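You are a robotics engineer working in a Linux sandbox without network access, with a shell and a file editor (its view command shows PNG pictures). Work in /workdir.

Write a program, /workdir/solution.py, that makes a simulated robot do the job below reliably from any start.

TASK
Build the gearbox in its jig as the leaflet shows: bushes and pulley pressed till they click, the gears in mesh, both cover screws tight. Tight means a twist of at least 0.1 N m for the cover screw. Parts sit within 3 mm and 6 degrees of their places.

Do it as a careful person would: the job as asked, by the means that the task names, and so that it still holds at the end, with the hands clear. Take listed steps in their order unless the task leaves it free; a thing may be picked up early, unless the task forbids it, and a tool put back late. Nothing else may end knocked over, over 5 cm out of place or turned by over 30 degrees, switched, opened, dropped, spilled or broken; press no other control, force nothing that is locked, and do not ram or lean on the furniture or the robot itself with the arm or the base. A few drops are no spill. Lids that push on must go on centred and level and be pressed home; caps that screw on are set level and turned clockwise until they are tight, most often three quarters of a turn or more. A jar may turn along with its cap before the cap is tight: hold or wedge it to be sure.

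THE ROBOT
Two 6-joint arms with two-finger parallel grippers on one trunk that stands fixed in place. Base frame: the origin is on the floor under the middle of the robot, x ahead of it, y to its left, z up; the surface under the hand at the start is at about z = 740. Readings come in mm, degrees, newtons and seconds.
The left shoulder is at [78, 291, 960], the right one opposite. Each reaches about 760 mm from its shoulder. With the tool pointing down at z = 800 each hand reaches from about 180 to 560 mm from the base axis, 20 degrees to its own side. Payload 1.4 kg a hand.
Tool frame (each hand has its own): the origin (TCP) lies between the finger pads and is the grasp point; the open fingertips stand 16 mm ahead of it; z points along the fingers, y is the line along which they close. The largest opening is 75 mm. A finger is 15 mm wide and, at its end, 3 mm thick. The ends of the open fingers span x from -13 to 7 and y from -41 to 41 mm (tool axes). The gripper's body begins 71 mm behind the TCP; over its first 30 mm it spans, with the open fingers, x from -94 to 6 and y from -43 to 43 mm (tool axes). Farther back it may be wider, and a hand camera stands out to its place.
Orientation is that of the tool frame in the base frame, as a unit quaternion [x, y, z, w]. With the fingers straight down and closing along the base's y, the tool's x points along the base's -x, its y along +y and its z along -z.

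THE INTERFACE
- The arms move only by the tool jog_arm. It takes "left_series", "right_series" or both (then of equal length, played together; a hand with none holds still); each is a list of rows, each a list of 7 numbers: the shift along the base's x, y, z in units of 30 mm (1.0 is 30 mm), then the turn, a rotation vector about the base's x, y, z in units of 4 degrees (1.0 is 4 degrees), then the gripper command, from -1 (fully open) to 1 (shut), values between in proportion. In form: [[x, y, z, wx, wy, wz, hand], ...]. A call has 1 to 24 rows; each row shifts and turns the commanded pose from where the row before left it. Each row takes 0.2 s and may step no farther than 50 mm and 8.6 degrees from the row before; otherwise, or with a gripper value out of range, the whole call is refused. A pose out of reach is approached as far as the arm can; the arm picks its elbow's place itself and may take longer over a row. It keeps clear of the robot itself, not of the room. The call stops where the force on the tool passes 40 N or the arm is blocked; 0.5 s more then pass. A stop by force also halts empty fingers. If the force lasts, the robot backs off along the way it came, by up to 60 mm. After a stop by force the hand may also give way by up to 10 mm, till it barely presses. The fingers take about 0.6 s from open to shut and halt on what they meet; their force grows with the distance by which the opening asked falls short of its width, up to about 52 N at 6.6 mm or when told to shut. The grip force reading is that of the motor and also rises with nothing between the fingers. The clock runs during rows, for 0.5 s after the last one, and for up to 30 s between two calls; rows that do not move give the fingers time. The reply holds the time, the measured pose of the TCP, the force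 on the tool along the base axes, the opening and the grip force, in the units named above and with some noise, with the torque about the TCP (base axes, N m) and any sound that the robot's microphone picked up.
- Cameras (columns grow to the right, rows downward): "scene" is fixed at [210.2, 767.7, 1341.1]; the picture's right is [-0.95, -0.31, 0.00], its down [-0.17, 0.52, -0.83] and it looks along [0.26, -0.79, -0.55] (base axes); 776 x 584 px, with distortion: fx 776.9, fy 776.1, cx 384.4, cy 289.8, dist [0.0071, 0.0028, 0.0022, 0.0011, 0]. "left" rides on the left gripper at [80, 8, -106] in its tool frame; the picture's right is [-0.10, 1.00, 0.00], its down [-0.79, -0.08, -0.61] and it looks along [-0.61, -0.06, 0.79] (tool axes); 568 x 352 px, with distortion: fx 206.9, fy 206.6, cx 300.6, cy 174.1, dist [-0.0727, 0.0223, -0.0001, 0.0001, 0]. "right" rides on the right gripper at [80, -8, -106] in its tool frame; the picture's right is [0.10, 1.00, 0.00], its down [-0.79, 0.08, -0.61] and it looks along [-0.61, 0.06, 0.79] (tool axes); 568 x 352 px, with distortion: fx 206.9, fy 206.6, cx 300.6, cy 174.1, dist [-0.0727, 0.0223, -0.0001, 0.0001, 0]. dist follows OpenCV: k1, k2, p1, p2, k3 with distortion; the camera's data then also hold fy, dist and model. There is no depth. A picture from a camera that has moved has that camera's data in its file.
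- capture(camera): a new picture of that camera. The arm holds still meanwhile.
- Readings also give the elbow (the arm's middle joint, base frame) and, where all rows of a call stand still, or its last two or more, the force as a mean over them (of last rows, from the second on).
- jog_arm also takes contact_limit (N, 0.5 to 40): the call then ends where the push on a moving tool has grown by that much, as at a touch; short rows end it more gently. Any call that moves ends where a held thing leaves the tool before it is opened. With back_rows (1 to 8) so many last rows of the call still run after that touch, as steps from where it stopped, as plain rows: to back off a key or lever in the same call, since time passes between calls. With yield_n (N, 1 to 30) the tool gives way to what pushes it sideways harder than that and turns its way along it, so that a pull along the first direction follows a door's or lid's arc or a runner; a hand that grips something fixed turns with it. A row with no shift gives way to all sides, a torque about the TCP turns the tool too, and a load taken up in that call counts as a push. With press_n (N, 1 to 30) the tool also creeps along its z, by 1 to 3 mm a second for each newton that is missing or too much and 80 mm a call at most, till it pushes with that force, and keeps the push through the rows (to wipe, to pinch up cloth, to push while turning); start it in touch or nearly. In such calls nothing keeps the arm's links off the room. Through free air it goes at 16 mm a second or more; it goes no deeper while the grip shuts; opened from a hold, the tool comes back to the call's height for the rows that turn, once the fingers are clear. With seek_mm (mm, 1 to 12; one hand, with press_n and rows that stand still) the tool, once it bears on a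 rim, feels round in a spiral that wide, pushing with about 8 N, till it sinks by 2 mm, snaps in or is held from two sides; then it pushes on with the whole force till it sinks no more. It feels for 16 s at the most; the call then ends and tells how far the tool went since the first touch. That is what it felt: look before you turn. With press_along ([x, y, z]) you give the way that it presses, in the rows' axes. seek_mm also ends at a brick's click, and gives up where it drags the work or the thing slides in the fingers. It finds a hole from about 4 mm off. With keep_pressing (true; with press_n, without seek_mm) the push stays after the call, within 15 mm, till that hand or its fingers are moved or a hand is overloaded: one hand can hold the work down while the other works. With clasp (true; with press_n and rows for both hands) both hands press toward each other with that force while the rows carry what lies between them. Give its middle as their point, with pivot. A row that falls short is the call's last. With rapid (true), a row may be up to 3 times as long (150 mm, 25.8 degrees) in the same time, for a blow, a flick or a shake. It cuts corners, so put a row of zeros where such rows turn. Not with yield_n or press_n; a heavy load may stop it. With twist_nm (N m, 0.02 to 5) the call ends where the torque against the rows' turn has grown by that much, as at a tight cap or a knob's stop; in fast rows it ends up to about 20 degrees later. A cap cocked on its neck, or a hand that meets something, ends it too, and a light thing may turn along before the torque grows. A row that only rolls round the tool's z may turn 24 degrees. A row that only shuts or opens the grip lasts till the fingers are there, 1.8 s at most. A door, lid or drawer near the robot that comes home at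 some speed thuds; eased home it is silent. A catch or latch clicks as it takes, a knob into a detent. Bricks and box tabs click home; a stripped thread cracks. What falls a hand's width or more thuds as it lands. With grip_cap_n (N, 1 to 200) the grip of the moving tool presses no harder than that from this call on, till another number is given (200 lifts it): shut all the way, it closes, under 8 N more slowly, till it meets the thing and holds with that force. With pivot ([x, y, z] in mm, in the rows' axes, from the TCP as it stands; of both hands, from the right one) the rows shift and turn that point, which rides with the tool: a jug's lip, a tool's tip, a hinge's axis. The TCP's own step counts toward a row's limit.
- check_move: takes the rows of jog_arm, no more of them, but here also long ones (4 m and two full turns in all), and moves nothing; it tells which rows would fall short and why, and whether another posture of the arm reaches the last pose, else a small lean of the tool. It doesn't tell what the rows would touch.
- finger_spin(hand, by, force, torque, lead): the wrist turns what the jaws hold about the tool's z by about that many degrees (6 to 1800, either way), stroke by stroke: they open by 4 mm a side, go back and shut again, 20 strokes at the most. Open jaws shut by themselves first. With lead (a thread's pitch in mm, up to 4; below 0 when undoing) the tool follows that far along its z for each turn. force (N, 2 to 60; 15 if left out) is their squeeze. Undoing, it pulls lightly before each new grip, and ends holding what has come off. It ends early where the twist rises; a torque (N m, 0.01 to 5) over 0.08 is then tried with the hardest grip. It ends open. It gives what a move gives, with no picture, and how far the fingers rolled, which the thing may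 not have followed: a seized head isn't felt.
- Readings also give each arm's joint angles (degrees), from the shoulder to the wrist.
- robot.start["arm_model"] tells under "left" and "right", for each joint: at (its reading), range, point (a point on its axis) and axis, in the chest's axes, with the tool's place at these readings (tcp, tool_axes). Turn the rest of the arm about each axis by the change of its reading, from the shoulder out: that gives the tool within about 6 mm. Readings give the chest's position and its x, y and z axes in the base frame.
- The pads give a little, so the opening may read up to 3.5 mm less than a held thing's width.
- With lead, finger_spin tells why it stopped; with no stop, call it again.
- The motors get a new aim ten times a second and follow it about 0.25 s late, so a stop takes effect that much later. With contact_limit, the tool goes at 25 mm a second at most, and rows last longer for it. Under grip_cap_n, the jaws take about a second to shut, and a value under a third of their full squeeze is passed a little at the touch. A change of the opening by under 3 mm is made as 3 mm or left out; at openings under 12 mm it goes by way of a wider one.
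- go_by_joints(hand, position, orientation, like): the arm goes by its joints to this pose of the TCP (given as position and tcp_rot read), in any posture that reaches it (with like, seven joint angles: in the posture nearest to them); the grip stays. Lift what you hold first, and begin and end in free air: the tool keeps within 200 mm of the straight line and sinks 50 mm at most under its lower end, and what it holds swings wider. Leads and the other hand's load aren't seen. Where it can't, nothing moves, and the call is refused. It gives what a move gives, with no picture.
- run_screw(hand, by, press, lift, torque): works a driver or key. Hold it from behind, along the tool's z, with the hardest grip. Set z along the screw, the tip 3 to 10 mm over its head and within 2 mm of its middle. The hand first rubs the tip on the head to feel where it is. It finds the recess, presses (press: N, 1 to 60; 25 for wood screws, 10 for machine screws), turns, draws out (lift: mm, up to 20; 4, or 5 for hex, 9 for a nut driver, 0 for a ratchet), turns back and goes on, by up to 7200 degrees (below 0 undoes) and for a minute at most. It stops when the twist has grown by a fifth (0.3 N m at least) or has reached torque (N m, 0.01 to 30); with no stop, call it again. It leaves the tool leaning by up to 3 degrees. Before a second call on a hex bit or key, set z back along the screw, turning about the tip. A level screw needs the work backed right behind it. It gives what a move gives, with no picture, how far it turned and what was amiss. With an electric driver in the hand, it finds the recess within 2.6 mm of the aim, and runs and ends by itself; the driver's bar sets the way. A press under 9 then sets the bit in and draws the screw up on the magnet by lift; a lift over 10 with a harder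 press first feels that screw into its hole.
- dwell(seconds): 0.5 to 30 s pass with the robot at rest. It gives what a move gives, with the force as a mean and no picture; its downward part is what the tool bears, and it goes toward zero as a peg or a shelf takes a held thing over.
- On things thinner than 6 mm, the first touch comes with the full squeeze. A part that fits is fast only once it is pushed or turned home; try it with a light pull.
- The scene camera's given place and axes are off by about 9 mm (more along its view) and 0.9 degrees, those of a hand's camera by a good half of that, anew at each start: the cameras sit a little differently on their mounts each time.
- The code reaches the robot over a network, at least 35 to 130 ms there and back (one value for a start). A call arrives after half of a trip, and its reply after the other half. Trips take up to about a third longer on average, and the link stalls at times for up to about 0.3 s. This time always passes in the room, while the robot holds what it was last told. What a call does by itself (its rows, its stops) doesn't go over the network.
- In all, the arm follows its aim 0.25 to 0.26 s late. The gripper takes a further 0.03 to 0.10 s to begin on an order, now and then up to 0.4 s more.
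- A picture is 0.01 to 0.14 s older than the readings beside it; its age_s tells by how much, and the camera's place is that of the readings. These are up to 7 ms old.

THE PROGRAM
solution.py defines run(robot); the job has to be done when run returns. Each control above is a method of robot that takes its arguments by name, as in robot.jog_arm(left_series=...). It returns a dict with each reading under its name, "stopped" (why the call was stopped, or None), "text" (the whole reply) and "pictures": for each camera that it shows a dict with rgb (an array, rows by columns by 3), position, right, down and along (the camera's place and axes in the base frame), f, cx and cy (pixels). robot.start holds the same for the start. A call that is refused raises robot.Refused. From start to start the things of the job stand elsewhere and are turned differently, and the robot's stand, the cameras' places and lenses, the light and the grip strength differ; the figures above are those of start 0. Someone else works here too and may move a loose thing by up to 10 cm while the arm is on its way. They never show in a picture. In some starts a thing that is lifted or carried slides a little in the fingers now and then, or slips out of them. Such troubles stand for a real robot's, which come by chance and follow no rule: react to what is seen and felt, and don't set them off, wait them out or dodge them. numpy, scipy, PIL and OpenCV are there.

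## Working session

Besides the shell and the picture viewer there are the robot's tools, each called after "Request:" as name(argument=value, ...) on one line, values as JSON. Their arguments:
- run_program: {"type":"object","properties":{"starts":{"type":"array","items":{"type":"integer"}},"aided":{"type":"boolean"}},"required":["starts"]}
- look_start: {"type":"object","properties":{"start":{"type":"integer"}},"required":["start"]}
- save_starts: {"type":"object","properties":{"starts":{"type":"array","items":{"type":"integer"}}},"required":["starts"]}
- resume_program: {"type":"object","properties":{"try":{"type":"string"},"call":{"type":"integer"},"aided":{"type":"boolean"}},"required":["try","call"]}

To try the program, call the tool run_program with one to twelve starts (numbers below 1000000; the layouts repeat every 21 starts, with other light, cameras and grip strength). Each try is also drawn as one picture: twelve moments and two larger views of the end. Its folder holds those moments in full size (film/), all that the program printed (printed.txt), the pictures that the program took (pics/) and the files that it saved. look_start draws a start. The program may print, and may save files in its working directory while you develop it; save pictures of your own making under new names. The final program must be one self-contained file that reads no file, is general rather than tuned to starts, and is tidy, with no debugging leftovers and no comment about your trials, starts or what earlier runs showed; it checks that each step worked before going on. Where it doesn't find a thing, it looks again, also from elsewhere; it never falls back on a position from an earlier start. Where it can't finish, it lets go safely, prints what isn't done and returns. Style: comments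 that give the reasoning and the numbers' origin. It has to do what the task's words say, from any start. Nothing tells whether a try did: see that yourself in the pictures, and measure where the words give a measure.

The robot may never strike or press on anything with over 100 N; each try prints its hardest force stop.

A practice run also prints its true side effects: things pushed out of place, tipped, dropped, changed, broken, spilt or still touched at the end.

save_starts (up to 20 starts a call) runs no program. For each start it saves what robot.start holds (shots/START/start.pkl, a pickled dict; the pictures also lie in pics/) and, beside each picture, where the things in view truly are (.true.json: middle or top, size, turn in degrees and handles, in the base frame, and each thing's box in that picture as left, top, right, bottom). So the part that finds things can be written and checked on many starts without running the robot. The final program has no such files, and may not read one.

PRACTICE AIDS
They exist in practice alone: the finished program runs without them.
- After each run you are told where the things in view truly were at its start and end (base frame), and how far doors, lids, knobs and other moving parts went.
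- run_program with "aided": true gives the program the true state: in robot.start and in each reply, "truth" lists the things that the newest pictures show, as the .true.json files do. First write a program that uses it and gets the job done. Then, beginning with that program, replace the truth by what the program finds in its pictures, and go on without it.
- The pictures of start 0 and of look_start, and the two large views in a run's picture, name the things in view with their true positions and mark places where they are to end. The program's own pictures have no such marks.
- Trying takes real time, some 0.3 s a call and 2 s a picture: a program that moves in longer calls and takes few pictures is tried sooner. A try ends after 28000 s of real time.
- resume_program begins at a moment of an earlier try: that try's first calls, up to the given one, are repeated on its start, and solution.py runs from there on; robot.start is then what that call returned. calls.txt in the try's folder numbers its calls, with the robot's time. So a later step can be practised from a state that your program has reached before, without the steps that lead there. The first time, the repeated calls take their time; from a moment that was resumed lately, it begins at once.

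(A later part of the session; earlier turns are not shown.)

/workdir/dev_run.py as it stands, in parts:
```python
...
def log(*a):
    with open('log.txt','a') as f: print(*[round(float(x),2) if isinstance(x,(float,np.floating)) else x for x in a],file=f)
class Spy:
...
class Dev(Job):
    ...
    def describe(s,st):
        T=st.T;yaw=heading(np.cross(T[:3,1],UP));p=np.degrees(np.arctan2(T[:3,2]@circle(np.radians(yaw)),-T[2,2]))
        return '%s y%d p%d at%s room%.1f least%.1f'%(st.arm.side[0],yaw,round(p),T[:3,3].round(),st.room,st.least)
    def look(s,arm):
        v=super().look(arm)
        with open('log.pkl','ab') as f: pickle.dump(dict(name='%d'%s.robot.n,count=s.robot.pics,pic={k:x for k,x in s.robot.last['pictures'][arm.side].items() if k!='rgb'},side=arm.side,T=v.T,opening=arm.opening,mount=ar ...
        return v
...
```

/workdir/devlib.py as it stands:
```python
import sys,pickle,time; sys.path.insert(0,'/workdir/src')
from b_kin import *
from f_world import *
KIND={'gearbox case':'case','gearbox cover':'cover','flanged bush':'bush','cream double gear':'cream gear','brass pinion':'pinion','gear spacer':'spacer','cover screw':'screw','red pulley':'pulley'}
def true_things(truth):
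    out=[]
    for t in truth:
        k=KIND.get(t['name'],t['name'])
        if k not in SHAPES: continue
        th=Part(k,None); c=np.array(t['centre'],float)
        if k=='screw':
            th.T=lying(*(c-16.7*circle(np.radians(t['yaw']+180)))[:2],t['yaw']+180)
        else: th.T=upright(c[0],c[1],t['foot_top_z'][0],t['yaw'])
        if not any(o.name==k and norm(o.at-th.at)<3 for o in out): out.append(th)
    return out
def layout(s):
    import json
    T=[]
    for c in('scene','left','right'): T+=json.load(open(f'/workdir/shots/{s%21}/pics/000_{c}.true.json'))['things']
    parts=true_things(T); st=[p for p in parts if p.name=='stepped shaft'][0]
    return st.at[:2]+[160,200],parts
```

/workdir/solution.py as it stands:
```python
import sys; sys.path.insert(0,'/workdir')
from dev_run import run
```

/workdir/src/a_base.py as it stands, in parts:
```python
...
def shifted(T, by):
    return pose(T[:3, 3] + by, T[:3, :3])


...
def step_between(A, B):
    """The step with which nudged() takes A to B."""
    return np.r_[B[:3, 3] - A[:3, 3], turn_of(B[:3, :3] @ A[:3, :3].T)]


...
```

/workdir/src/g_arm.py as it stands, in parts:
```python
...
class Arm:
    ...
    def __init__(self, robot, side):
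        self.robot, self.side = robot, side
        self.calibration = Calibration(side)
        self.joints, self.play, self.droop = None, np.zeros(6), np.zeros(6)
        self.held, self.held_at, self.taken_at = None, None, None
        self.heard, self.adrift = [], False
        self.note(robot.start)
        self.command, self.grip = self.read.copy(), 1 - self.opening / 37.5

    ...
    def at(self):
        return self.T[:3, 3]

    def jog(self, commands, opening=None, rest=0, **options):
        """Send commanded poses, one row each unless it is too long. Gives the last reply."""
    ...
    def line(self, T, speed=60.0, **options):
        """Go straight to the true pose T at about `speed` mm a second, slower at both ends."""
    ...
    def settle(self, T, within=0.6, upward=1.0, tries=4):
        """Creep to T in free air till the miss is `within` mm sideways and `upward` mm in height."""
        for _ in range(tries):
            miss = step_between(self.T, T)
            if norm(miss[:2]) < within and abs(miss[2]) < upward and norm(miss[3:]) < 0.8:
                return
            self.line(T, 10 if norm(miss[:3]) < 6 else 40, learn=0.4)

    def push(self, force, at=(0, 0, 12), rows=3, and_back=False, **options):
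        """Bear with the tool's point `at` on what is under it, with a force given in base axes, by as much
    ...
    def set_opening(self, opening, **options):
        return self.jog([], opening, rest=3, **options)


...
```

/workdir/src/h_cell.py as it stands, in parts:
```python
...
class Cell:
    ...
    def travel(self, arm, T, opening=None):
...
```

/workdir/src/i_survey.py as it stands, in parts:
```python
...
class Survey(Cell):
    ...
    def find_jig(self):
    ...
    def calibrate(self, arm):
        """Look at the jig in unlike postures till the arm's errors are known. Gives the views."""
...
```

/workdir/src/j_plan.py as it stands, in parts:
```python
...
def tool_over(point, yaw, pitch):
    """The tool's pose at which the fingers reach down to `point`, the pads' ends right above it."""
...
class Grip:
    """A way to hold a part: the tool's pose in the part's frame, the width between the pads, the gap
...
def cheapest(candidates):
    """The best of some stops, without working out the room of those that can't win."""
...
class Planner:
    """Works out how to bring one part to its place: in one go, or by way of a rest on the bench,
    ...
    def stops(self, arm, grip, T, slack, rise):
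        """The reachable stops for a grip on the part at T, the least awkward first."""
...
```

Request:
run_program(starts=[3,4,5,7,8,10,14,1], aided=true)

```text
start 3: the program ran to its end; ended at 1103 s after 647 calls; force stops 0; side effects: none; picture: runs/028_start3/film.png
truly, at the start (base frame, mm): gearbox case middle [338.0, 267.0, 753.0], turned -95.0 degrees; stepped shaft middle [380.0, -110.0, 774.0], turned -90.0 degrees; short shaft middle [415.0, -110.0, 767.0], turned -90.0 degrees; black shaft middle [450.0, -110.0, 777.0], turned -90.0 degrees; brass pinion middle [428.0, 127.0, 753.0], turned 134.0 degrees; cream double gear middle [425.0, -6.0, 753.0], turned 172.0 degrees; gear spacer middle [450.0, -161.0, 744.0], turned -114.0 degrees; blue gear middle [338.0, 30.0, 748.0], turned 31.0 degrees; gearbox cover middle [475.0, 293.0, 751.0], turned -162.0 degrees; flanged bush middle [533.0, -41.0, 747.0], turned -174.0 degrees; flanged bush middle [610.0, 15.0, 747.0], turned -142.0 degrees; flanged bush middle [633.0, 137.0, 747.0], turned -65.0 degrees; cover screw middle [336.0, 158.0, 744.0], turned 125.0 degrees; cover screw middle [550.0, -172.0, 744.0], turned -163.0 degrees; red pulley middle [603.0, 277.0, 747.0], turned -39.0 degrees; slide table middle [376.0, -440.0, 761.0], turned -90.0 degrees
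truly, at the end (base frame, mm): gearbox case middle [540.0, 90.0, 763.0], turned -90.0 degrees; stepped shaft middle [540.0, 122.0, 782.0], turned -50.0 degrees; short shaft middle [540.0, 90.0, 775.0], turned -71.0 degrees; black shaft middle [539.0, 59.0, 785.0], turned -71.0 degrees; brass pinion middle [540.0, 123.0, 779.0], turned 146.0 degrees; cream double gear middle [539.0, 91.0, 779.0], turned -149.0 degrees; blue gear middle [539.0, 59.0, 784.0], turned 28.0 degrees; gearbox cover middle [539.0, 91.0, 787.0], turned 88.0 degrees; flanged bush middle [540.0, 58.0, 759.0], turned -165.0 degrees; flanged bush middle [540.0, 122.0, 759.0], turned -60.0 degrees; cover screw middle [540.0, 155.0, 786.0], turned -5.0 degrees; cover screw middle [550.0, -172.0, 744.0], turned -163.0 degrees; red pulley middle [603.0, 277.0, 747.0], turned -39.0 degrees; guide column middle [385.0, -290.0, 794.0], turned -90.0 degrees; guide column middle [430.0, -290.0, 794.0], turned -90.0 degrees; long socket screw middle [384.0, -222.0, 806.0], turned -90.0 degrees
Gave up: the screw keeps getting lost. Not done: screw, pulley

start 4: the program ran to its end; ended at 0 s after 1 calls; force stops 0; side effects: none; picture: runs/028_start4/film.png
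truly, at the start (base frame, mm): gearbox case middle [349.0, 323.0, 753.0], turned -7.0 degrees; stepped shaft middle [330.0, -110.0, 774.0], turned -90.0 degrees; short shaft middle [365.0, -110.0, 767.0], turned -90.0 degrees; black shaft middle [400.0, -110.0, 777.0], turned -90.0 degrees; brass pinion middle [410.0, -45.0, 753.0], turned -76.0 degrees; cream double gear middle [429.0, 230.0, 753.0], turned -41.0 degrees; gear spacer middle [413.0, 9.0, 744.0], turned -131.0 degrees; blue gear middle [324.0, 84.0, 748.0], turned -123.0 degrees; gearbox cover middle [574.0, 335.0, 751.0], turned -13.0 degrees; flanged bush middle [291.0, 162.0, 747.0], turned -3.0 degrees; flanged bush middle [340.0, -51.0, 747.0], turned -129.0 degrees; flanged bush middle [480.0, -65.0, 747.0], turned -28.0 degrees; cover screw middle [352.0, 8.0, 744.0], turned 158.0 degrees; cover screw middle [400.0, 63.0, 744.0], turned -174.0 degrees; red pulley middle [338.0, 191.0, 747.0], turned -63.0 degrees; slide table middle [326.0, -440.0, 761.0], turned -90.0 degrees
truly, at the end (base frame, mm): gearbox case middle [349.0, 323.0, 753.0], turned -7.0 degrees; stepped shaft middle [330.0, -110.0, 774.0], turned -90.0 degrees; short shaft middle [365.0, -110.0, 767.0], turned -90.0 degrees; black shaft middle [400.0, -110.0, 777.0], turned -90.0 degrees; brass pinion middle [410.0, -45.0, 753.0], turned -76.0 degrees; cream double gear middle [429.0, 230.0, 753.0], turned -41.0 degrees; gear spacer middle [413.0, 9.0, 744.0], turned -131.0 degrees; blue gear middle [324.0, 84.0, 748.0], turned -123.0 degrees; gearbox cover middle [574.0, 335.0, 751.0], turned -13.0 degrees; flanged bush middle [291.0, 162.0, 747.0], turned -3.0 degrees; flanged bush middle [340.0, -51.0, 747.0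], turned -129.0 degrees; flanged bush middle [480.0, -65.0, 747.0], turned -28.0 degrees; cover screw middle [352.0, 8.0, 744.0], turned 158.0 degrees; cover screw middle [400.0, 63.0, 744.0], turned -174.0 degrees; red pulley middle [338.0, 191.0, 747.0], turned -63.0 degrees; slide table middle [326.0, -440.0, 761.0], turned -90.0 degrees
EXC

start 5: the program ran to its end; ended at 1672 s after 1034 calls; force stops 0; side effects: none; picture: runs/028_start5/film.png
truly, at the start (base frame, mm): gearbox case middle [299.0, 173.0, 753.0], turned -99.0 degrees; stepped shaft middle [330.0, -210.0, 774.0], turned -90.0 degrees; short shaft middle [365.0, -210.0, 767.0], turned -90.0 degrees; black shaft middle [400.0, -210.0, 777.0], turned -90.0 degrees; brass pinion middle [411.0, -154.0, 753.0], turned -152.0 degrees; cream double gear middle [325.0, -18.0, 753.0], turned -36.0 degrees; gear spacer middle [300.0, 55.0, 744.0], turned -13.0 degrees; blue gear middle [570.0, 63.0, 748.0], turned -134.0 degrees; gearbox cover middle [499.0, 211.0, 751.0], turned -11.0 degrees; flanged bush middle [357.0, -121.0, 747.0], turned 122.0 degrees; flanged bush middle [366.0, 234.0, 747.0], turned -150.0 degrees; flanged bush middle [539.0, -267.0, 747.0], turned 53.0 degrees; cover screw middle [490.0, -157.0, 744.0], turned 147.0 degrees; cover screw middle [290.0, -124.0, 744.0], turned -165.0 degrees; red pulley middle [568.0, -49.0, 747.0], turned -54.0 degrees; blue hex key middle [426.0, -322.0, 797.0], turned -90.0 degrees
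truly, at the end (base frame, mm): gearbox case middle [490.0, -10.0, 763.0], turned -90.0 degrees; stepped shaft middle [491.0, 22.0, 782.0], turned -62.0 degrees; short shaft middle [491.0, -10.0, 775.0], turned -71.0 degrees; black shaft middle [490.0, -42.0, 785.0], turned -77.0 degrees; brass pinion middle [491.0, 22.0, 779.0], turned -96.0 degrees; cream double gear middle [491.0, -10.0, 779.0], turned -64.0 degrees; blue gear middle [490.0, -42.0, 784.0], turned -160.0 degrees; gearbox cover middle [490.0, -11.0, 787.0], turned -91.0 degrees; flanged bush middle [490.0, 22.0, 759.0], turned 148.0 degrees; cover screw middle [490.0, 55.0, 786.0], turned -70.0 degrees; cover screw middle [490.0, -75.0, 786.0], turned 59.0 degrees; red pulley middle [568.0, -49.0, 747.0], turned -54.0 degrees; long socket screw middle [334.0, -322.0, 806.0], turned -90.0 degrees; blue hex key middle [426.0, -322.0, 797.0], turned -90.0 degrees; long socket screw middle [366.0, -322.0, 806.0], turned -90.0 degrees; guide column middle [335.0, -390.0, 794.0], turned -90.0 degrees
Gave up: the pulley keeps getting lost. Not done: pulley

start 7: the program ran to its end; ended at 342 s after 271 calls; force stops 0; side effects: gearbox bush b is still touched; picture: runs/028_start7/film.png
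truly, at the start (base frame, mm): gearbox case middle [446.0, 117.0, 753.0], turned -89.0 degrees; stepped shaft middle [430.0, -260.0, 774.0], turned -90.0 degrees; short shaft middle [465.0, -260.0, 767.0], turned -90.0 degrees; black shaft middle [500.0, -260.0, 777.0], turned -90.0 degrees; brass pinion middle [711.0, -53.0, 753.0], turned -54.0 degrees; cream double gear middle [405.0, -107.0, 753.0], turned -6.0 degrees; gear spacer middle [376.0, 97.0, 744.0], turned 28.0 degrees; blue gear middle [483.0, -109.0, 748.0], turned -72.0 degrees; gearbox cover middle [539.0, 155.0, 751.0], turned -76.0 degrees; flanged bush middle [377.0, 206.0, 747.0], turned 50.0 degrees; flanged bush middle [463.0, 215.0, 747.0], turned -168.0 degrees; flanged bush middle [410.0, -212.0, 747.0], turned 25.0 degrees; cover screw middle [453.0, -223.0, 744.0], turned 179.0 degrees; cover screw middle [500.0, -32.0, 744.0], turned 167.0 degrees; red pulley middle [677.0, 59.0, 747.0], turned -68.0 degrees; long socket screw middle [434.0, -372.0, 806.0], turned -90.0 degrees
truly, at the end (base frame, mm): gearbox case middle [590.0, -60.0, 763.0], turned -90.0 degrees; stepped shaft middle [430.0, -260.0, 774.0], turned -90.0 degrees; short shaft middle [465.0, -260.0, 767.0], turned -90.0 degrees; black shaft middle [500.0, -260.0, 777.0], turned -90.0 degrees; brass pinion middle [711.0, -53.0, 753.0], turned -54.0 degrees; cream double gear middle [405.0, -107.0, 753.0], turned -6.0 degrees; gear spacer middle [376.0, 97.0, 744.0], turned 28.0 degrees; blue gear middle [483.0, -109.0, 748.0], turned -72.0 degrees; gearbox cover middle [539.0, 155.0, 751.0], turned -76.0 degrees; flanged bush middle [331.0, -371.0, 999.0], turned 125.0 degrees; flanged bush middle [590.0, -28.0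, 759.0], turned 45.0 degrees; cover screw middle [453.0, -223.0, 744.0], turned 179.0 degrees; cover screw middle [500.0, -32.0, 744.0], turned 167.0 degrees; red pulley middle [677.0, 59.0, 747.0], turned -68.0 degrees; long socket screw middle [434.0, -372.0, 806.0], turned -90.0 degrees; long socket screw middle [466.0, -372.0, 806.0], turned -90.0 degrees
Gave up: the bush would not go in. Not done: bush, bush, stepped shaft, short shaft, black shaft, cream gear, pinion, spacer, blue gear, cover, screw, screw, pulley

start 8: the program ran to its end; ended at 1144 s after 763 calls; force stops 0; side effects: none; picture: runs/028_start8/film.png
truly, at the start (base frame, mm): gearbox case middle [339.0, 89.0, 753.0], turned -78.0 degrees; stepped shaft middle [330.0, -260.0, 774.0], turned -90.0 degrees; short shaft middle [365.0, -260.0, 767.0], turned -90.0 degrees; black shaft middle [400.0, -260.0, 777.0], turned -90.0 degrees; brass pinion middle [478.0, -212.0, 753.0], turned 94.0 degrees; cream double gear middle [339.0, -84.0, 753.0], turned 8.0 degrees; gear spacer middle [389.0, -129.0, 744.0], turned 1.0 degrees; blue gear middle [564.0, -4.0, 748.0], turned -79.0 degrees; gearbox cover middle [434.0, 143.0, 751.0], turned -92.0 degrees; flanged bush middle [413.0, -196.0, 747.0], turned 174.0 degrees; flanged bush middle [357.0, -185.0, 747.0], turned 146.0 degrees; flanged bush middle [565.0, 89.0, 747.0], turned 23.0 degrees; cover screw middle [348.0, -315.0, 744.0], turned 127.0 degrees; cover screw middle [314.0, -220.0, 744.0], turned 143.0 degrees; red pulley middle [503.0, 97.0, 747.0], turned 104.0 degrees; long socket screw middle [334.0, -372.0, 806.0], turned -90.0 degrees
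truly, at the end (base frame, mm): gearbox case middle [490.0, -60.0, 763.0], turned -90.0 degrees; stepped shaft middle [491.0, -29.0, 782.0], turned -70.0 degrees; short shaft middle [491.0, -61.0, 775.0], turned -63.0 degrees; black shaft middle [490.0, -93.0, 785.0], turned -68.0 degrees; brass pinion middle [491.0, -29.0, 779.0], turned 93.0 degrees; cream double gear middle [491.0, -61.0, 779.0], turned -29.0 degrees; blue gear middle [490.0, -93.0, 784.0], turned -91.0 degrees; gearbox cover middle [490.0, -61.0, 787.0], turned -91.0 degrees; flanged bush middle [490.0, -28.0, 759.0], turned 2.0 degrees; cover screw middle [348.0, -315.0, 744.0], turned 127.0 degrees; cover screw middle [490.0, 5.0, 786.0], turned 0.0 degrees; red pulley middle [503.0, 97.0, 747.0], turned 104.0 degrees; blue hex key middle [426.0, -372.0, 797.0], turned -90.0 degrees; long socket screw middle [334.0, -372.0, 806.0], turned -90.0 degrees; long socket screw middle [366.0, -372.0, 806.0], turned -90.0 degrees; guide column middle [335.0, -440.0, 794.0], turned -90.0 degrees
Gave up: the screw keeps getting lost. Not done: screw, pulley

start 10: the program ran to its end; ended at 224 s after 119 calls; force stops 0; side effects: none; picture: runs/028_start10/film.png
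truly, at the start (base frame, mm): gearbox case middle [460.0, 49.0, 753.0], turned -82.0 degrees; stepped shaft middle [430.0, -310.0, 774.0], turned -90.0 degrees; short shaft middle [465.0, -310.0, 767.0], turned -90.0 degrees; black shaft middle [500.0, -310.0, 777.0], turned -90.0 degrees; brass pinion middle [682.0, -147.0, 753.0], turned 140.0 degrees; cream double gear middle [425.0, -181.0, 753.0], turned 179.0 degrees; gear spacer middle [583.0, -262.0, 744.0], turned -51.0 degrees; blue gear middle [548.0, 96.0, 748.0], turned -38.0 degrees; gearbox cover middle [685.0, 129.0, 751.0], turned -5.0 degrees; flanged bush middle [407.0, -239.0, 747.0], turned -177.0 degrees; flanged bush middle [373.0, -10.0, 747.0], turned -66.0 degrees; flanged bush middle [675.0, 39.0, 747.0], turned -157.0 degrees; cover screw middle [457.0, -77.0, 744.0], turned -1.0 degrees; cover screw middle [402.0, -358.0, 744.0], turned 19.0 degrees; red pulley middle [494.0, -184.0, 747.0], turned -42.0 degrees; long socket screw middle [434.0, -422.0, 806.0], turned -90.0 degrees
truly, at the end (base frame, mm): gearbox case middle [460.0, 49.0, 753.0], turned -82.0 degrees; stepped shaft middle [430.0, -310.0, 774.0], turned -90.0 degrees; short shaft middle [465.0, -310.0, 767.0], turned -90.0 degrees; black shaft middle [500.0, -310.0, 777.0], turned -90.0 degrees; brass pinion middle [682.0, -147.0, 753.0], turned 140.0 degrees; cream double gear middle [425.0, -181.0, 753.0], turned 179.0 degrees; gear spacer middle [583.0, -262.0, 744.0], turned -51.0 degrees; blue gear middle [548.0, 96.0, 748.0], turned -38.0 degrees; gearbox cover middle [685.0, 129.0, 751.0], turned -5.0 degrees; flanged bush middle [407.0, -239.0, 747.0], turned -177.0 degrees; flanged bush middle [373.0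, -10.0, 747.0], turned -66.0 degrees; flanged bush middle [675.0, 39.0, 747.0], turned -157.0 degrees; cover screw middle [457.0, -77.0, 744.0], turned -1.0 degrees; cover screw middle [402.0, -358.0, 744.0], turned 19.0 degrees; red pulley middle [494.0, -184.0, 747.0], turned -42.0 degrees; long socket screw middle [434.0, -422.0, 806.0], turned -90.0 degrees
Gave up: the case keeps getting lost. Not done: case, bush, bush, bush, stepped shaft, short shaft, black shaft, cream gear, pinion, spacer, blue gear, cover, screw, screw, pulley

start 14: the program ran to its end; ended at 236 s after 155 calls; force stops 0; side effects: none; picture: runs/028_start14/film.png
truly, at the start (base frame, mm): gearbox case middle [370.0, 74.0, 753.0], turned 80.0 degrees; stepped shaft middle [380.0, -310.0, 774.0], turned -90.0 degrees; short shaft middle [415.0, -310.0, 767.0], turned -90.0 degrees; black shaft middle [450.0, -310.0, 777.0], turned -90.0 degrees; brass pinion middle [427.0, -254.0, 753.0], turned -144.0 degrees; cream double gear middle [419.0, -176.0, 753.0], turned -93.0 degrees; gear spacer middle [327.0, -199.0, 744.0], turned 27.0 degrees; blue gear middle [536.0, -251.0, 748.0], turned 173.0 degrees; gearbox cover middle [518.0, 92.0, 751.0], turned -79.0 degrees; flanged bush middle [417.0, -123.0, 747.0], turned -80.0 degrees; flanged bush middle [567.0, -387.0, 747.0], turned 136.0 degrees; flanged bush middle [340.0, -238.0, 747.0], turned 95.0 degrees; cover screw middle [449.0, -32.0, 744.0], turned 43.0 degrees; cover screw middle [605.0, -95.0, 744.0], turned -156.0 degrees; red pulley middle [603.0, 120.0, 747.0], turned -17.0 degrees; guide column middle [385.0, -490.0, 794.0], turned -90.0 degrees
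truly, at the end (base frame, mm): gearbox case middle [540.0, -110.0, 763.0], turned 90.0 degrees; stepped shaft middle [380.0, -310.0, 774.0], turned -90.0 degrees; short shaft middle [415.0, -310.0, 767.0], turned -90.0 degrees; black shaft middle [450.0, -310.0, 777.0], turned -90.0 degrees; brass pinion middle [427.0, -254.0, 753.0], turned -144.0 degrees; cream double gear middle [419.0, -176.0, 753.0], turned -93.0 degrees; gear spacer middle [327.0, -199.0, 744.0], turned 27.0 degrees; blue gear middle [536.0, -251.0, 748.0], turned 173.0 degrees; gearbox cover middle [518.0, 92.0, 751.0], turned -79.0 degrees; flanged bush middle [540.0, -78.0, 759.0], turned -77.0 degrees; flanged bush middle [567.0, -387.0, 747.0], turned 136.0 degrees; flanged bush middle [540.0, -110.0, 759.0], turned 97.0 degrees; cover screw middle [449.0, -32.0, 744.0], turned 43.0 degrees; cover screw middle [605.0, -95.0, 744.0], turned -156.0 degrees; red pulley middle [603.0, 120.0, 747.0], turned -17.0 degrees; long socket screw middle [384.0, -422.0, 806.0], turned -90.0 degrees
Gave up: the bush keeps getting lost. Not done: bush, stepped shaft, short shaft, black shaft, cream gear, pinion, spacer, blue gear, cover, screw, screw, pulley

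start 1: the program ran to its end; ended at 524 s after 383 calls; force stops 0; side effects: gearbox wheel is still touched; picture: runs/028_start1/film.png
truly, at the start (base frame, mm): gearbox case middle [411.0, 159.0, 753.0], turned -96.0 degrees; stepped shaft middle [430.0, -210.0, 774.0], turned -90.0 degrees; short shaft middle [465.0, -210.0, 767.0], turned -90.0 degrees; black shaft middle [500.0, -210.0, 777.0], turned -90.0 degrees; brass pinion middle [670.0, -70.0, 753.0], turned 168.0 degrees; cream double gear middle [424.0, -41.0, 753.0], turned -55.0 degrees; gear spacer middle [473.0, 79.0, 744.0], turned -139.0 degrees; blue gear middle [633.0, -266.0, 748.0], turned 18.0 degrees; gearbox cover middle [567.0, 183.0, 751.0], turned -102.0 degrees; flanged bush middle [377.0, -278.0, 747.0], turned -42.0 degrees; flanged bush middle [504.0, -57.0, 747.0], turned 131.0 degrees; flanged bush middle [481.0, 39.0, 747.0], turned -95.0 degrees; cover screw middle [537.0, -131.0, 744.0], turned 106.0 degrees; cover screw middle [526.0, 18.0, 744.0], turned -129.0 degrees; red pulley middle [655.0, 160.0, 747.0], turned -33.0 degrees; guide column middle [435.0, -390.0, 794.0], turned -90.0 degrees
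truly, at the end (base frame, mm): gearbox case middle [590.0, -10.0, 763.0], turned -90.0 degrees; stepped shaft middle [590.0, 22.0, 782.0], turned -71.0 degrees; short shaft middle [590.0, -10.0, 775.0], turned -69.0 degrees; black shaft middle [590.0, -42.0, 785.0], turned -70.0 degrees; brass pinion middle [591.0, 22.0, 779.0], turned 153.0 degrees; cream double gear middle [590.0, -10.0, 779.0], turned -93.0 degrees; gear spacer middle [590.0, -42.0, 771.0], turned -164.0 degrees; blue gear middle [633.0, -264.0, 765.0], turned 17.0 degrees; gearbox cover middle [567.0, 183.0, 751.0], turned -102.0 degrees; flanged bush middle [590.0, -42.0, 759.0], turned 7.0 degrees; flanged bush middle [590.0, -10.0, 759.0], turned 133.0 degrees; flanged bush middle [590.0, 22.0, 759.0], turned -92.0 degrees; cover screw middle [537.0, -131.0, 744.0], turned 106.0 degrees; cover screw middle [526.0, 18.0, 744.0], turned -129.0 degrees; red pulley middle [655.0, 160.0, 747.0], turned -33.0 degrees; crank handle middle [605.0, -365.0, 762.0], turned -90.0 degrees
Gave up: the right arm can't get out of the way. Not done: blue gear, cover, screw, screw, pulley
EXC
```

```bash
cd /workdir; for s in 3 4 5 7 8 10 14 1; do echo "--- $s $(date -r runs/028_start$s/log.txt +%T)"; grep -E 'FAILED|LOST|END|slid|Error|early|!!.*(left the|force on)' runs/028_start$s/log.txt | cut -c1-170; done; cat runs/028_start4/log.txt | tail -20
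```

```text
--- 3 22:37:20
slid? 0.48 [-3.5 -0.3  5.7  0.  -3.5 -0. ]
slid? 0.41 [ 3.9 -0.2 -6.6 -0.   4.  -0. ]
FAILED no clear way for the arm
FAILED no clear way for the arm
FAILED no clear way for the arm
FAILED no clear way for the arm
END calls 647 pics 132 t 1102.8 cpu 162.92 MB 300
--- 4 22:02:37
END calls 0 pics 0 t 0 cpu 0.54 MB 169
--- 5 22:59:43
slid? 0.56 [ 0.9  0.1 -4.3 -0.  15.9  0. ]
LOST the pulley is no longer where it was #999 t1633 cpu59
LOST the pulley is no longer where it was #1008 t1642 cpu60
LOST the pulley is no longer where it was #1017 t1651 cpu61
LOST the pulley is no longer where it was #1026 t1661 cpu63
END calls 1034 pics 179 t 1672.3 cpu 63.42 MB 334
--- 7 22:09:28
slid? 0.52 [ 1.5 -0.1 -2.4  0.   4.  -0. ]
slid? 0.54 [ -1.7  -0.1   1.9   0.  -16.   -0. ]
FAILED the bush would not go in
END calls 271 pics 47 t 342.3 cpu 15.63 MB 292
--- 8 22:37:52
slid? 0.48 [  1.4   0.2  -5.5  -0.  -16.    0. ]
slid? 0.39 [ -5.1   0.5   8.   -0.3 -15.6   0.1]
slid? 0.64 [ -9.3   0.9   8.7  -0.3 -15.8   0.1]
slid? 0.16 [-12.9   0.    4.9  -0.  -16.   -0. ]
slid? 0.32 [-2.1  0.1  4.7 -0.1  4.2  0. ]
slid? 0.2 [ 7.5  0.1  1.1 -0.  16.1  0. ]
slid? 0.47 [ 1.3 -0.  -3.6 -0.   3.9  0. ]
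FAILED the screw lies the other way round
FAILED no clear way for the arm
FAILED no clear way for the arm
FAILED no clear way for the arm
FAILED no clear way for the arm
END calls 763 pics 137 t 1144.2 cpu 111.99 MB 302
--- 10 22:05:43
LOST the case is no longer where it was #71 t129 cpu15
LOST the case is no longer where it was #84 t154 cpu16
LOST the case is no longer where it was #97 t180 cpu17
LOST the case is no longer where it was #110 t205 cpu19
END calls 119 pics 51 t 224.0 cpu 19.82 MB 295
--- 14 22:06:22
FAILED no clear way for the arm
FAILED no clear way for the arm
FAILED no clear way for the arm
FAILED no clear way for the arm
END calls 155 pics 54 t 235.8 cpu 31.68 MB 301
--- 1 22:12:34
LOST the case is no longer where it was #51 t90 cpu12
slid? 0.36 [-0.1  0.2 -3.9 -0.2 -7.8  0.2]
slid? 0.49 [-0.1  0.3 -4.  -0.1 -7.8  0.1]
slid? 0.36 [  1.7   0.1  -2.7  -0.  -16.    0. ]
FAILED the right arm can't get out of the way
END calls 383 pics 104 t 524.4 cpu 34.31 MB 293
  File "/workdir/src/h_cell.py", line 194, in make_room
    self.park(self.arms[OTHER[arm.side]])
    ~~~~~~~~~^^^^^^^^^^^^^^^^^^^^^^^^^^^^
  File "/workdir/src/h_cell.py", line 189, in park
    if path is None or arm.follow(path, learn=0.15)["stopped"]:
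                       ~~~~~~~~~~^^^^^^^^^^^^^^^^^^
  File "/workdir/src/g_arm.py", line 190, in follow
    reply = self.jog(commands, **options)
  File "/workdir/src/g_arm.py", line 162, in jog
    reply = self.robot.jog_arm(**{f"{self.side}_series": rows}, **options)
  File "/workdir/dev_run.py", line 12, in f
    r=getattr(s.r,name)(**k);s.n+=1;s.last=r;s.t=r.get('time_s',s.t)
           ~~~~~~~~~~~~^^
Refused: -1.0026666666666664 is not a number from -1 to 1

END calls 0 pics 0 t 0 cpu 0.54 MB 169
```

```bash
cd /workdir; grep -E '^stroke|static|!!|measure screw' runs/028_start5/log.txt | sed -n '4,200p' | cut -c1-190 | sed 's/the commanded pose is now.*//; s/| err.*//' | head -75
```

```text
measure screw 0.29 [ 0.   0.   0.1 -0.   0.   0. ] true [490.  55. 792.] tilt 0 yaw 127.0 
strokes 3.37 left 25 [  47.1 -102.9] #438 t623 cpu47
measure screw 0.69 [ 0.1 -0.1  0.7  0.   0.  -0. ] true [490.  55. 792.] tilt 0 yaw 127.0 
stroke 0 0.1 [-0.6  0.6 -2. ] 9.5 9.5 done 150.0 proud 5.8 tz 0.06 0.04 lag 0.21 grip 53.2 [-1.9  1.6 -0.5]
stroke 1 0.1 [ 0.6 -0.9  1.3] 9.5 9.5 done 149.8 proud 5.4 tz 0.02 0.03 lag -0.06 grip 52.9 [-2.7  0.7 -1.7]
stroke 2 0.1 [ 1.8 -0.4 -0.5] 9.5 9.5 done 150.1 proud 5.0 tz -0.01 0.02 lag 0.05 grip 52.9 [-2.9  0.7 -0.3]
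static 0.5:0.24/0.06 1.0:0.37/0.03 1.5:0.10/0.07 2.0:0.00/0.05 2.5:-0.03/0.04 3.0:0.36/0.03 4.0:-0.04/0.01 5.0:0.37/0.06 7.0:0.39/0.04 10.0:0.42/0.01
stroke 3 static [ 0.7 -0.6 -1.3] 9.5 9.5 done 9.5 proud 4.9 tz 0.02 0.01 lag 0.49 grip 53.1 [-0.6  0.2  0.7]
measure screw 0.71 [ 0.1 -0.1  0.3  0.1  0.1  0. ] true [490.  55. 791.] tilt 0 yaw 23.0 
stroke 4 0.02 [ 1.1 -0.3  1.2] 9.0 9.0 done 150.3 proud 4.5 tz 0.02 0.03 lag -0.12 grip 53.1 [-5.5  1.4  0.1]
stroke 5 0.03 [ 0.4  0.4 -1.8] 9.5 9.5 done 150.2 proud 4.1 tz 0.00 0.05 lag -0.02 grip 52.4 [-5.3  1.4 -0.1]
  !! 501 stopped in row 14 (left hand): the torque grew by the amount asked; 
stroke 6 0.04 [ 0.6  0.4 -0.1] 9.5 9.5 done 89.5 proud 3.8 tz -0.04 -0.02 lag 0.00 grip 53.2 [0.8 0.2 1. ]
stroke 7 0.06 [-0.2  0.8 -1.4] 9.5 9.5 done 149.9 proud 3.4 tz -0.01 0.02 lag 0.03 grip 52.5 [ 0.3 -0.5 -0.8]
measure screw 0.67 [-0.   0.   0.6 -0.1 -0.   0. ] true [490.  55. 789.] tilt 0 yaw -146.0 
stroke 8 0.1 [ 0.3 -0.  -1. ] 9.5 9.5 done 149.9 proud 3.0 tz 0.02 -0.03 lag -0.15 grip 53.0 [-5.7  2.6 -1.3]
stroke 9 0.1 [ 0.2 -0.2 -0.4] 9.5 9.5 done 149.9 proud 2.6 tz 0.00 0.06 lag -0.00 grip 53.0 [-2.8  2.  -0.7]
stroke 10 0.1 [-0.4  0.8 -0.8] 9.5 9.5 done 150.0 proud 2.2 tz 0.01 0.01 lag -0.08 grip 53.0 [-4.3  0.8 -1.3]
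stroke 11 0.1 [-0.5  0.6 -0.3] 9.5 9.5 done 149.7 proud 1.8 tz 0.00 0.01 lag -0.09 grip 53.4 [-3.2  0.8 -1.1]
measure screw 0.75 [ 0.  -0.   0.4  0.1  0.1 -0. ] true [490.  55. 788.] tilt 0 yaw -27.0 
stroke 12 0.1 [ 0.3  0.2 -0.2] 9.5 9.2 done 149.7 proud 1.3 tz 0.00 0.03 lag 0.03 grip 53.3 [-2.1  0.  -1.2]
stroke 13 0.1 [0.6 0.2 0.2] 9.5 9.5 done 150.1 proud 0.9 tz 0.01 0.05 lag -0.17 grip 52.8 [-5.8  1.6 -0.1]
measure screw 0.61 [-0.1  0.1  0.6 -0.2 -0.2 -0. ] true [490.  55. 787.] tilt 0 yaw 36.0 
stroke 14 0.1 [ 1.4 -0.1  0.4] 9.5 9.0 done 149.1 proud 0.5 tz 0.03 0.18 lag 0.71 grip 53.0 [-5.5  1.4  0.7]
measure screw 0.53 [-0.   0.1  0.9 -0.1 -0.1 -0. ] true [490.  55. 786.] tilt 0 yaw -65.0 
stroke 15 0.1 [ 1.4 -0.2  0.2] 9.0 9.0 done 148.7 proud 0.1 tz 0.02 0.13 lag 0.98 grip 53.1 [-3.9  1.9  0.2]
measure screw 0.56 [-0.1  0.1  1.  -0.2 -0.2 -0. ] true [490.  55. 786.] tilt 0 yaw -66.0 
stroke 16 0.1 [ 1.  -0.4  0.5] 9.0 9.0 done 148.7 proud -0.3 tz 0.05 0.15 lag 0.73 grip 53.1 [-4.   1.5 -0.2]
measure screw 0.58 [-0.   0.   1.2 -0.  -0.   0. ] true [490.  55. 786.] tilt 0 yaw -67.0 
static 0.5:0.32/0.03 1.0:0.37/0.10 1.5:1.04/0.03 2.0:0.91/0.10 2.5:0.74/0.11 3.0:0.78/0.09 4.0:1.33/0.08 5.0:0.92/0.13 7.0:1.53/0.12 10.0:1.26/0.16
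stroke 17 static [ 0.5 -0.3  0. ] 9.0 9.0 done 8.7 proud -0.3 tz 0.02 0.16 lag 0.71 grip 53.2 [ 1.2 -2.5  4. ]
measure screw 0.53 [-0.   0.   1.2 -0.   0.   0. ] true [490.  55. 786.] tilt 0 yaw -68.0 
stroke 18 0.08 [ 0.4 -0.2  0.2] 9.0 9.0 done 149.2 proud -0.8 tz -0.03 0.26 lag 0.67 grip 53.2 [-6.1  1.6  0.3]
measure screw 0.58 [-0.   0.1  0.9 -0.1 -0.1 -0. ] true [490.  55. 786.] tilt 0 yaw -69.0 
stroke 19 0.06 [-0.1  0.6  0.4] 9.0 9.0 done 148.8 proud -1.2 tz -0.03 0.13 lag 0.93 grip 53.3 [-3.   0.9  0.3]
measure screw 0.55 [ 0.1 -0.1 -1.   0.3  0.2  0. ] true [490.  55. 786.] tilt 0 yaw -70.0 
  !! 635 stopped in row 2 (left hand): the torque grew by the amount asked; 
stroke 20 0.04 [ 0.1  1.  -0.3] 9.0 9.0 done 0.1 proud -1.2 tz -0.01 -0.07 lag 0.00 grip 53.1 [-1.2  1.7 -1.1]
measure screw 0.55 [ 0.  -0.  -0.6  0.2  0.1  0. ] true [490.  55. 786.] tilt 0 yaw -69.0 
stroke 21 0.03 [-0.5  0.2  0.1] 9.0 9.0 done 148.9 proud -1.6 tz -0.03 0.12 lag 1.06 grip 52.8 [-1.9  0.6  0.7]
measure screw 0.58 [-0.   0.1  1.2 -0.1 -0.1  0. ] true [490.  55. 786.] tilt 0 yaw -71.0 
  !! 653 stopped in row 3 (left hand): the torque grew by the amount asked; 
stroke 22 0.02 [0.3 0.5 0.3] 9.0 9.0 done 1.1 proud -1.6 tz 0.05 -0.06 lag 0.00 grip 52.9 [-1.   1.2 -0.9]
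measure screw 0.66 [-0.2  0.2  1.  -0.5 -0.5  0. ] true [490.  55. 786.] tilt 0 yaw -70.0 
static 0.5:0.25/0.07 1.0:0.34/-0.01 1.5:0.61/0.05 2.0:0.48/0.07 2.5:0.63/0.09 3.0:0.55/0.06 4.0:0.24/0.07 5.0:0.73/0.05 7.0:0.71/0.10 10.0:1.14/0.14
stroke 23 static [ 0.2 -0.7  0.2] 9.0 9.0 done 8.9 proud -1.6 tz 0.02 0.14 lag 1.15 grip 52.8 [ 2.  -1.4  2.6]
measure screw 0.63 [ 0.   0.   1.2 -0.  -0.   0. ] true [490.  55. 786.] tilt 0 yaw -71.0 
stroke 24 0.1 [ 0.3 -0.3  0.3] 9.0 9.0 done 149.1 proud -2.0 tz -0.01 0.12 lag 0.80 grip 52.8 [-3.6  2.1 -1.3]
measure screw 0.59 [ 0.1 -0.  -0.5  0.   0.4 -0. ] true [490.  55. 786.] tilt 0 yaw -71.0 
measure screw 0.32 [-0.   0.  -0.4 -0.  -0.   0. ] true [490. -75. 792.] tilt 0 yaw -108.0 
strokes 3.47 right 25 [104.5 -45.5] #728 t1124 cpu54
measure screw 0.6 [-0.1 -0.  -0.3  0.  -0.2  0. ] true [490. -75. 792.] tilt 0 yaw -108.0 
stroke 0 0.1 [0.9 0.5 1.6] 9.5 9.5 done 150.2 proud 5.8 tz -0.02 0.04 lag 0.16 grip 52.5 [-1.8 -0.9 -0.2]
stroke 1 0.1 [-0.4  0.2 -0.4] 9.7 9.7 done 150.0 proud 5.4 tz 0.02 -0.01 lag 0.20 grip 53.0 [ 1.4 -0.3 -0.1]
stroke 2 0.1 [-0.5  0.1  1. ] 9.2 9.0 done 150.1 proud 4.9 tz -0.01 0.05 lag 0.45 grip 53.0 [-3.8 -0.8  0.5]
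static 0.5:0.22/0.02 1.0:0.49/-0.01 1.5:0.61/0.00 2.0:0.44/0.01 2.5:0.35/0.00 3.0:0.85/0.00 4.0:0.74/0.02 5.0:0.46/0.00 7.0:0.39/0.01 10.0:0.34/0.04
stroke 3 static [ 0.3  0.1 -0.9] 9.5 9.5 done 9.9 proud 4.9 tz -0.02 0.04 lag 0.14 grip 53.2 [ 4.8  1.  -0.7]
measure screw 0.65 [-0.1 -0.  -1.   0.1 -0.2 -0. ] true [490. -75. 791.] tilt 0 yaw 156.0 
  !! 780 stopped in row 16 (right hand): the torque grew by the amount asked; 
stroke 4 0.02 [-1.2 -0.5  1.2] 9.0 9.0 done 101.9 proud 4.6 tz 0.03 0.00 lag 0.00 grip 53.3 [1.4 1.4 0.4]
  !! 789 stopped in row 4 (right hand): the torque grew by the amount asked; 
stroke 5 0.03 [-0.5 -0.5 -1.1] 9.7 9.7 done 11.6 proud 4.6 tz -0.01 -0.04 lag 0.00 grip 52.8 [-0.8  0.1 -0.8]
  !! 796 stopped in row 14 (right hand): the torque grew by the amount asked; 
stroke 6 0.04 [ 0.5  0.1 -1.3] 9.5 9.5 done 93.2 proud 4.3 tz 0.02 -0.01 lag 0.00 grip 52.7 [0.  0.8 0.9]
stroke 7 0.06 [-0.3  0.3 -0.4] 9.5 9.5 done 150.0 proud 3.9 tz 0.02 0.03 lag 0.05 grip 52.9 [-1.2 -1.3  0.6]
measure screw 0.51 [-0.1 -0.  -1.1  0.2 -0.3 -0. ] true [490. -75. 790.] tilt 0 yaw 170.0 
stroke 8 0.1 [-0.6  0.2 -0.4] 9.5 9.5 done 150.3 proud 3.5 tz -0.02 0.03 lag -0.01 grip 52.4 [ 2.7  0.9 -0.4]
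stroke 9 0.1 [-0.   0.5 -0.5] 9.5 9.5 done 149.8 proud 3.1 tz 0.00 0.04 lag 0.24 grip 53.1 [ 2.1  0.6 -0.3]
stroke 10 0.1 [0.9 1.  0.1] 9.5 9.5 done 150.5 proud 2.7 tz -0.02 0.02 lag -0.31 grip 53.3 [-5.2 -4.1  0.2]
stroke 11 0.1 [-0.4 -0.2 -0.2] 9.5 9.2 done 150.5 proud 2.3 tz 0.03 -0.02 lag -0.45 grip 53.2 [0.5 0.  0.1]
measure screw 0.79 [ 0.2  0.1 -1.5  0.   0.5  0. ] true [490. -75. 788.] tilt 0 yaw -61.0 
stroke 12 0.1 [ 0.9 -0.3  1.1] 9.0 9.0 done 150.3 proud 1.8 tz -0.01 0.01 lag -0.21 grip 53.1 [-4.2 -3.  -0.4]
stroke 13 0.1 [-0.6 -0.5 -0.3] 9.5 9.5 done 150.1 proud 1.4 tz 0.02 0.05 lag -0.09 grip 53.1 [-0.3 -0.7 -0.4]
stroke 14 0.1 [-0.1  0.2 -0.1] 9.5 9.2 done 149.8 proud 1.0 tz 0.03 0.02 lag -0.05 grip 53.1 [ 2.2  0.8 -1. ]
stroke 15 0.1 [-0.7 -0.2  0.2] 9.0 9.0 done 149.2 proud 0.6 tz -0.02 0.15 lag 0.90 grip 52.7 [ 3.1  2.1 -0.2]
```

```bash
cd /workdir; grep -h -o 'grip [0-9.]*' runs/028_start{3,8}/log.txt | sort | uniq -c | sort -rn | head -4; for s in 3 8; do grep -E '^stroke|static' runs/028_start$s/log.txt | tail -12 | cut -c1-150; done
sed -i 's/self.command, self.grip = self.read.copy(), 1 - self.opening \/ 37.5/self.command, self.grip = self.read.copy(), 1 - min(self.opening, 75) \/ 37.5/' src/g_arm.py
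cat > ex14.py <<'E'
from dev_run import *
from devlib import true_things,layout
def run(robot):
    j=Dev(Spy(robot));j.find_jig();arm=j.arms['right'];j.calibrate(arm)
    for p in layout(int(os.getcwd().split('start')[-1]))[1]:
        if p.name not in RACK: p.T=shifted(p.T,j.off);j.parts.append(p)
    j.keep_off=[];p=j.parts[2];P=Planner(j,p)
    for height,pitch in((34,25),(62.5,25)):
        g=Grip(tool_over((0,0,height),0,pitch),8,0);st=cheapest(P.stops(arm,g,p.T,5,25));log(j.describe(st))
        j.travel(arm,shifted(st.T,40*UP),18)
        for cap in (10,20,200):
            arm.line(shifted(st.T,7*UP),40,learn=.5);j.look(arm);arm.line(st.T,12,learn=.5);arm.settle(st.T,1.2,.8)
            arm.jog([],0,rest=8,grip_cap_n=cap);z0=arm.at[2];log('height',height,'cap',cap,'open',arm.opening,'grip',arm.reply['right_grasp_force'],step_between(st.T,arm.T))
            for F in {10:(4,6,8,10,12,14,17,20,24),20:(8,12,16,20,24,28,32,36),200:(16,20,24,28,32,36)}[cap]:
                r=arm.push(-F*UP,(0,0,12),5,and_back=False);f=arm.force[2];z=arm.at[2]-z0
                arm.line(st.T,20);log('  F',F,'read',f,'z',z,arm.at[2]-z0)
                if z<-6 or r['stopped']: break
            arm.set_opening(18)
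        arm.line(shifted(st.T,40*UP),40)
E
sed -i 's/from dev_run import/from ex14 import/' solution.py
```

```text
     11 grip 59.0
      6 grip 59.4
      6 grip 58.8
      5 grip 59.1
stroke 14 0.1 [-0.1  0.6  0.2] 9.2 9.2 done 164.8 proud 0.2 tz 0.05 0.12 lag 0.49 grip 59.2 [-5.4  2.2 -0.3]
stroke 15 0.1 [-0.9  0.2 -0. ] 9.0 9.2 done 164.7 proud -0.3 tz 0.07 0.02 lag 0.57 grip 59.3 [-2.8  0.  -0.7]
static 0.5:0.51/0.04 1.0:0.69/0.15 1.5:0.82/0.20 2.0:1.05/0.13 2.5:1.24/0.11 3.0:1.05/0.13 4.0:1.19/0.11 5.0:0.98/0.22 7.0:1.46/0.15 10.0:1.28/0.18
stroke 16 static [-1.1  1.  -0.3] 9.2 9.2 done 8.9 proud -0.3 tz 0.05 0.18 lag 1.58 grip 59.2 [ 2.4 -2.3  3.4]
stroke 17 0.08 [ 1.8 -0.1  0.4] 9.0 9.0 done 164.0 proud -0.8 tz -0.01 0.07 lag 1.15 grip 59.0 [-3.   0.9 -1.3]
stroke 18 0.06 [ 0.8 -0.6  0.3] 9.0 9.2 done 164.1 proud -1.2 tz -0.02 0.05 lag 0.94 grip 58.8 [-1.2  0.   0.4]
stroke 19 0.04 [0.5 0.3 0.2] 9.0 9.0 done 53.8 proud -1.4 tz 0.01 0.00 lag 0.00 grip 59.0 [-1.1  0.6 -0.7]
stroke 20 0.03 [-1.7  1.   0.5] 9.0 9.4 done 163.8 proud -1.8 tz -0.01 0.18 lag 1.34 grip 58.9 [ 5.  -0.1  1.3]
stroke 21 0.02 [0.3 0.4 0.2] 9.2 9.2 done 39.1 proud -1.9 tz -0.03 -0.09 lag 0.00 grip 58.6 [-1.2 -0.1 -0.6]
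static 0.5:0.32/0.00 1.0:0.49/-0.06 1.5:0.74/0.06 2.0:0.61/0.12 2.5:0.98/0.04 3.0:0.68/0.03 4.0:0.95/0.11 5.0:1.00/0.13 7.0:1.36/0.12 10.0:1.26/0.16
stroke 22 static [-0.5 -0.2  0.1] 9.0 9.2 done 8.9 proud -2.0 tz -0.02 0.16 lag 1.56 grip 58.8 [ 1.5 -1.8  4.6]
stroke 23 0.1 [-0.2 -0.1  0.3] 9.2 9.4 done 163.9 proud -2.4 tz 0.01 0.11 lag 1.39 grip 59.0 [1.  0.  1.3]
stroke 18 0.1 [ 0.6  0.6 -0.1] 9.1 9.1 done 134.8 proud 0.1 tz -0.05 -0.02 lag 0.30 grip 59.0 [-6.2  4.1  0. ]
stroke 19 0.1 [ 1.9 -1.3  0.2] 9.1 9.1 done 134.2 proud -0.2 tz -0.01 0.15 lag 0.99 grip 59.4 [ 4.1 -2.6  0.6]
static 0.5:0.10/0.05 1.0:0.52/0.02 1.5:0.42/-0.03 2.0:0.46/0.00 2.5:0.36/0.01 3.0:0.75/0.02 4.0:0.88/0.14 5.0:0.88/0.12 7.0:1.09/0.06 10.0:1.20/0.08
stroke 20 static [ 0.6 -0.5  0.1] 9.1 9.1 done 8.8 proud -0.3 tz -0.03 0.08 lag 0.83 grip 58.9 [ 1.2 -2.3  2.8]
stroke 21 0.08 [ 0.5  0.7 -0.1] 9.1 9.1 done 134.3 proud -0.6 tz 0.00 0.05 lag 0.67 grip 59.0 [0.5 0.3 0.6]
stroke 22 0.06 [-0.1  0.  -0. ] 9.1 9.1 done 134.2 proud -1.0 tz -0.04 0.14 lag 0.79 grip 59.4 [-3.4  1.8 -0.3]
stroke 23 0.04 [-0.2  0.7 -0.5] 9.1 8.7 done 16.1 proud -1.0 tz -0.08 0.02 lag 0.00 grip 58.7 [-1.4  1.8 -1.5]
stroke 24 0.03 [ 0.7 -1.1  0.3] 9.1 8.7 done 14.8 proud -1.1 tz -0.02 0.00 lag 0.00 grip 59.1 [-1.5  0.1 -0.9]
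stroke 25 0.02 [-1.2  0.6 -0.1] 9.1 9.1 done 5.2 proud -1.1 tz -0.02 -0.11 lag 0.00 grip 58.8 [-2.4  1.7 -1.4]
static 0.5:0.38/-0.01 1.0:0.51/0.03 1.5:0.33/-0.02 2.0:0.54/0.00 2.5:0.57/0.02 3.0:0.56/0.02 4.0:0.72/0.03 5.0:0.67/0.06 7.0:0.45/0.13 10.0:0.98/0.06
stroke 26 static [ 1.4 -1.1 -0.3] 9.1 9.1 done 8.9 proud -1.1 tz -0.01 0.06 lag 1.00 grip 59.2 [ 0.1 -0.8  1.7]
stroke 27 0.1 [ 2.8 -2.1  4.1] 0.0 0.0 done 4.2 proud -1.1 tz 0.00 -0.03 lag 0.00 grip 45.2 [-5.5  4.2  0.4]
```

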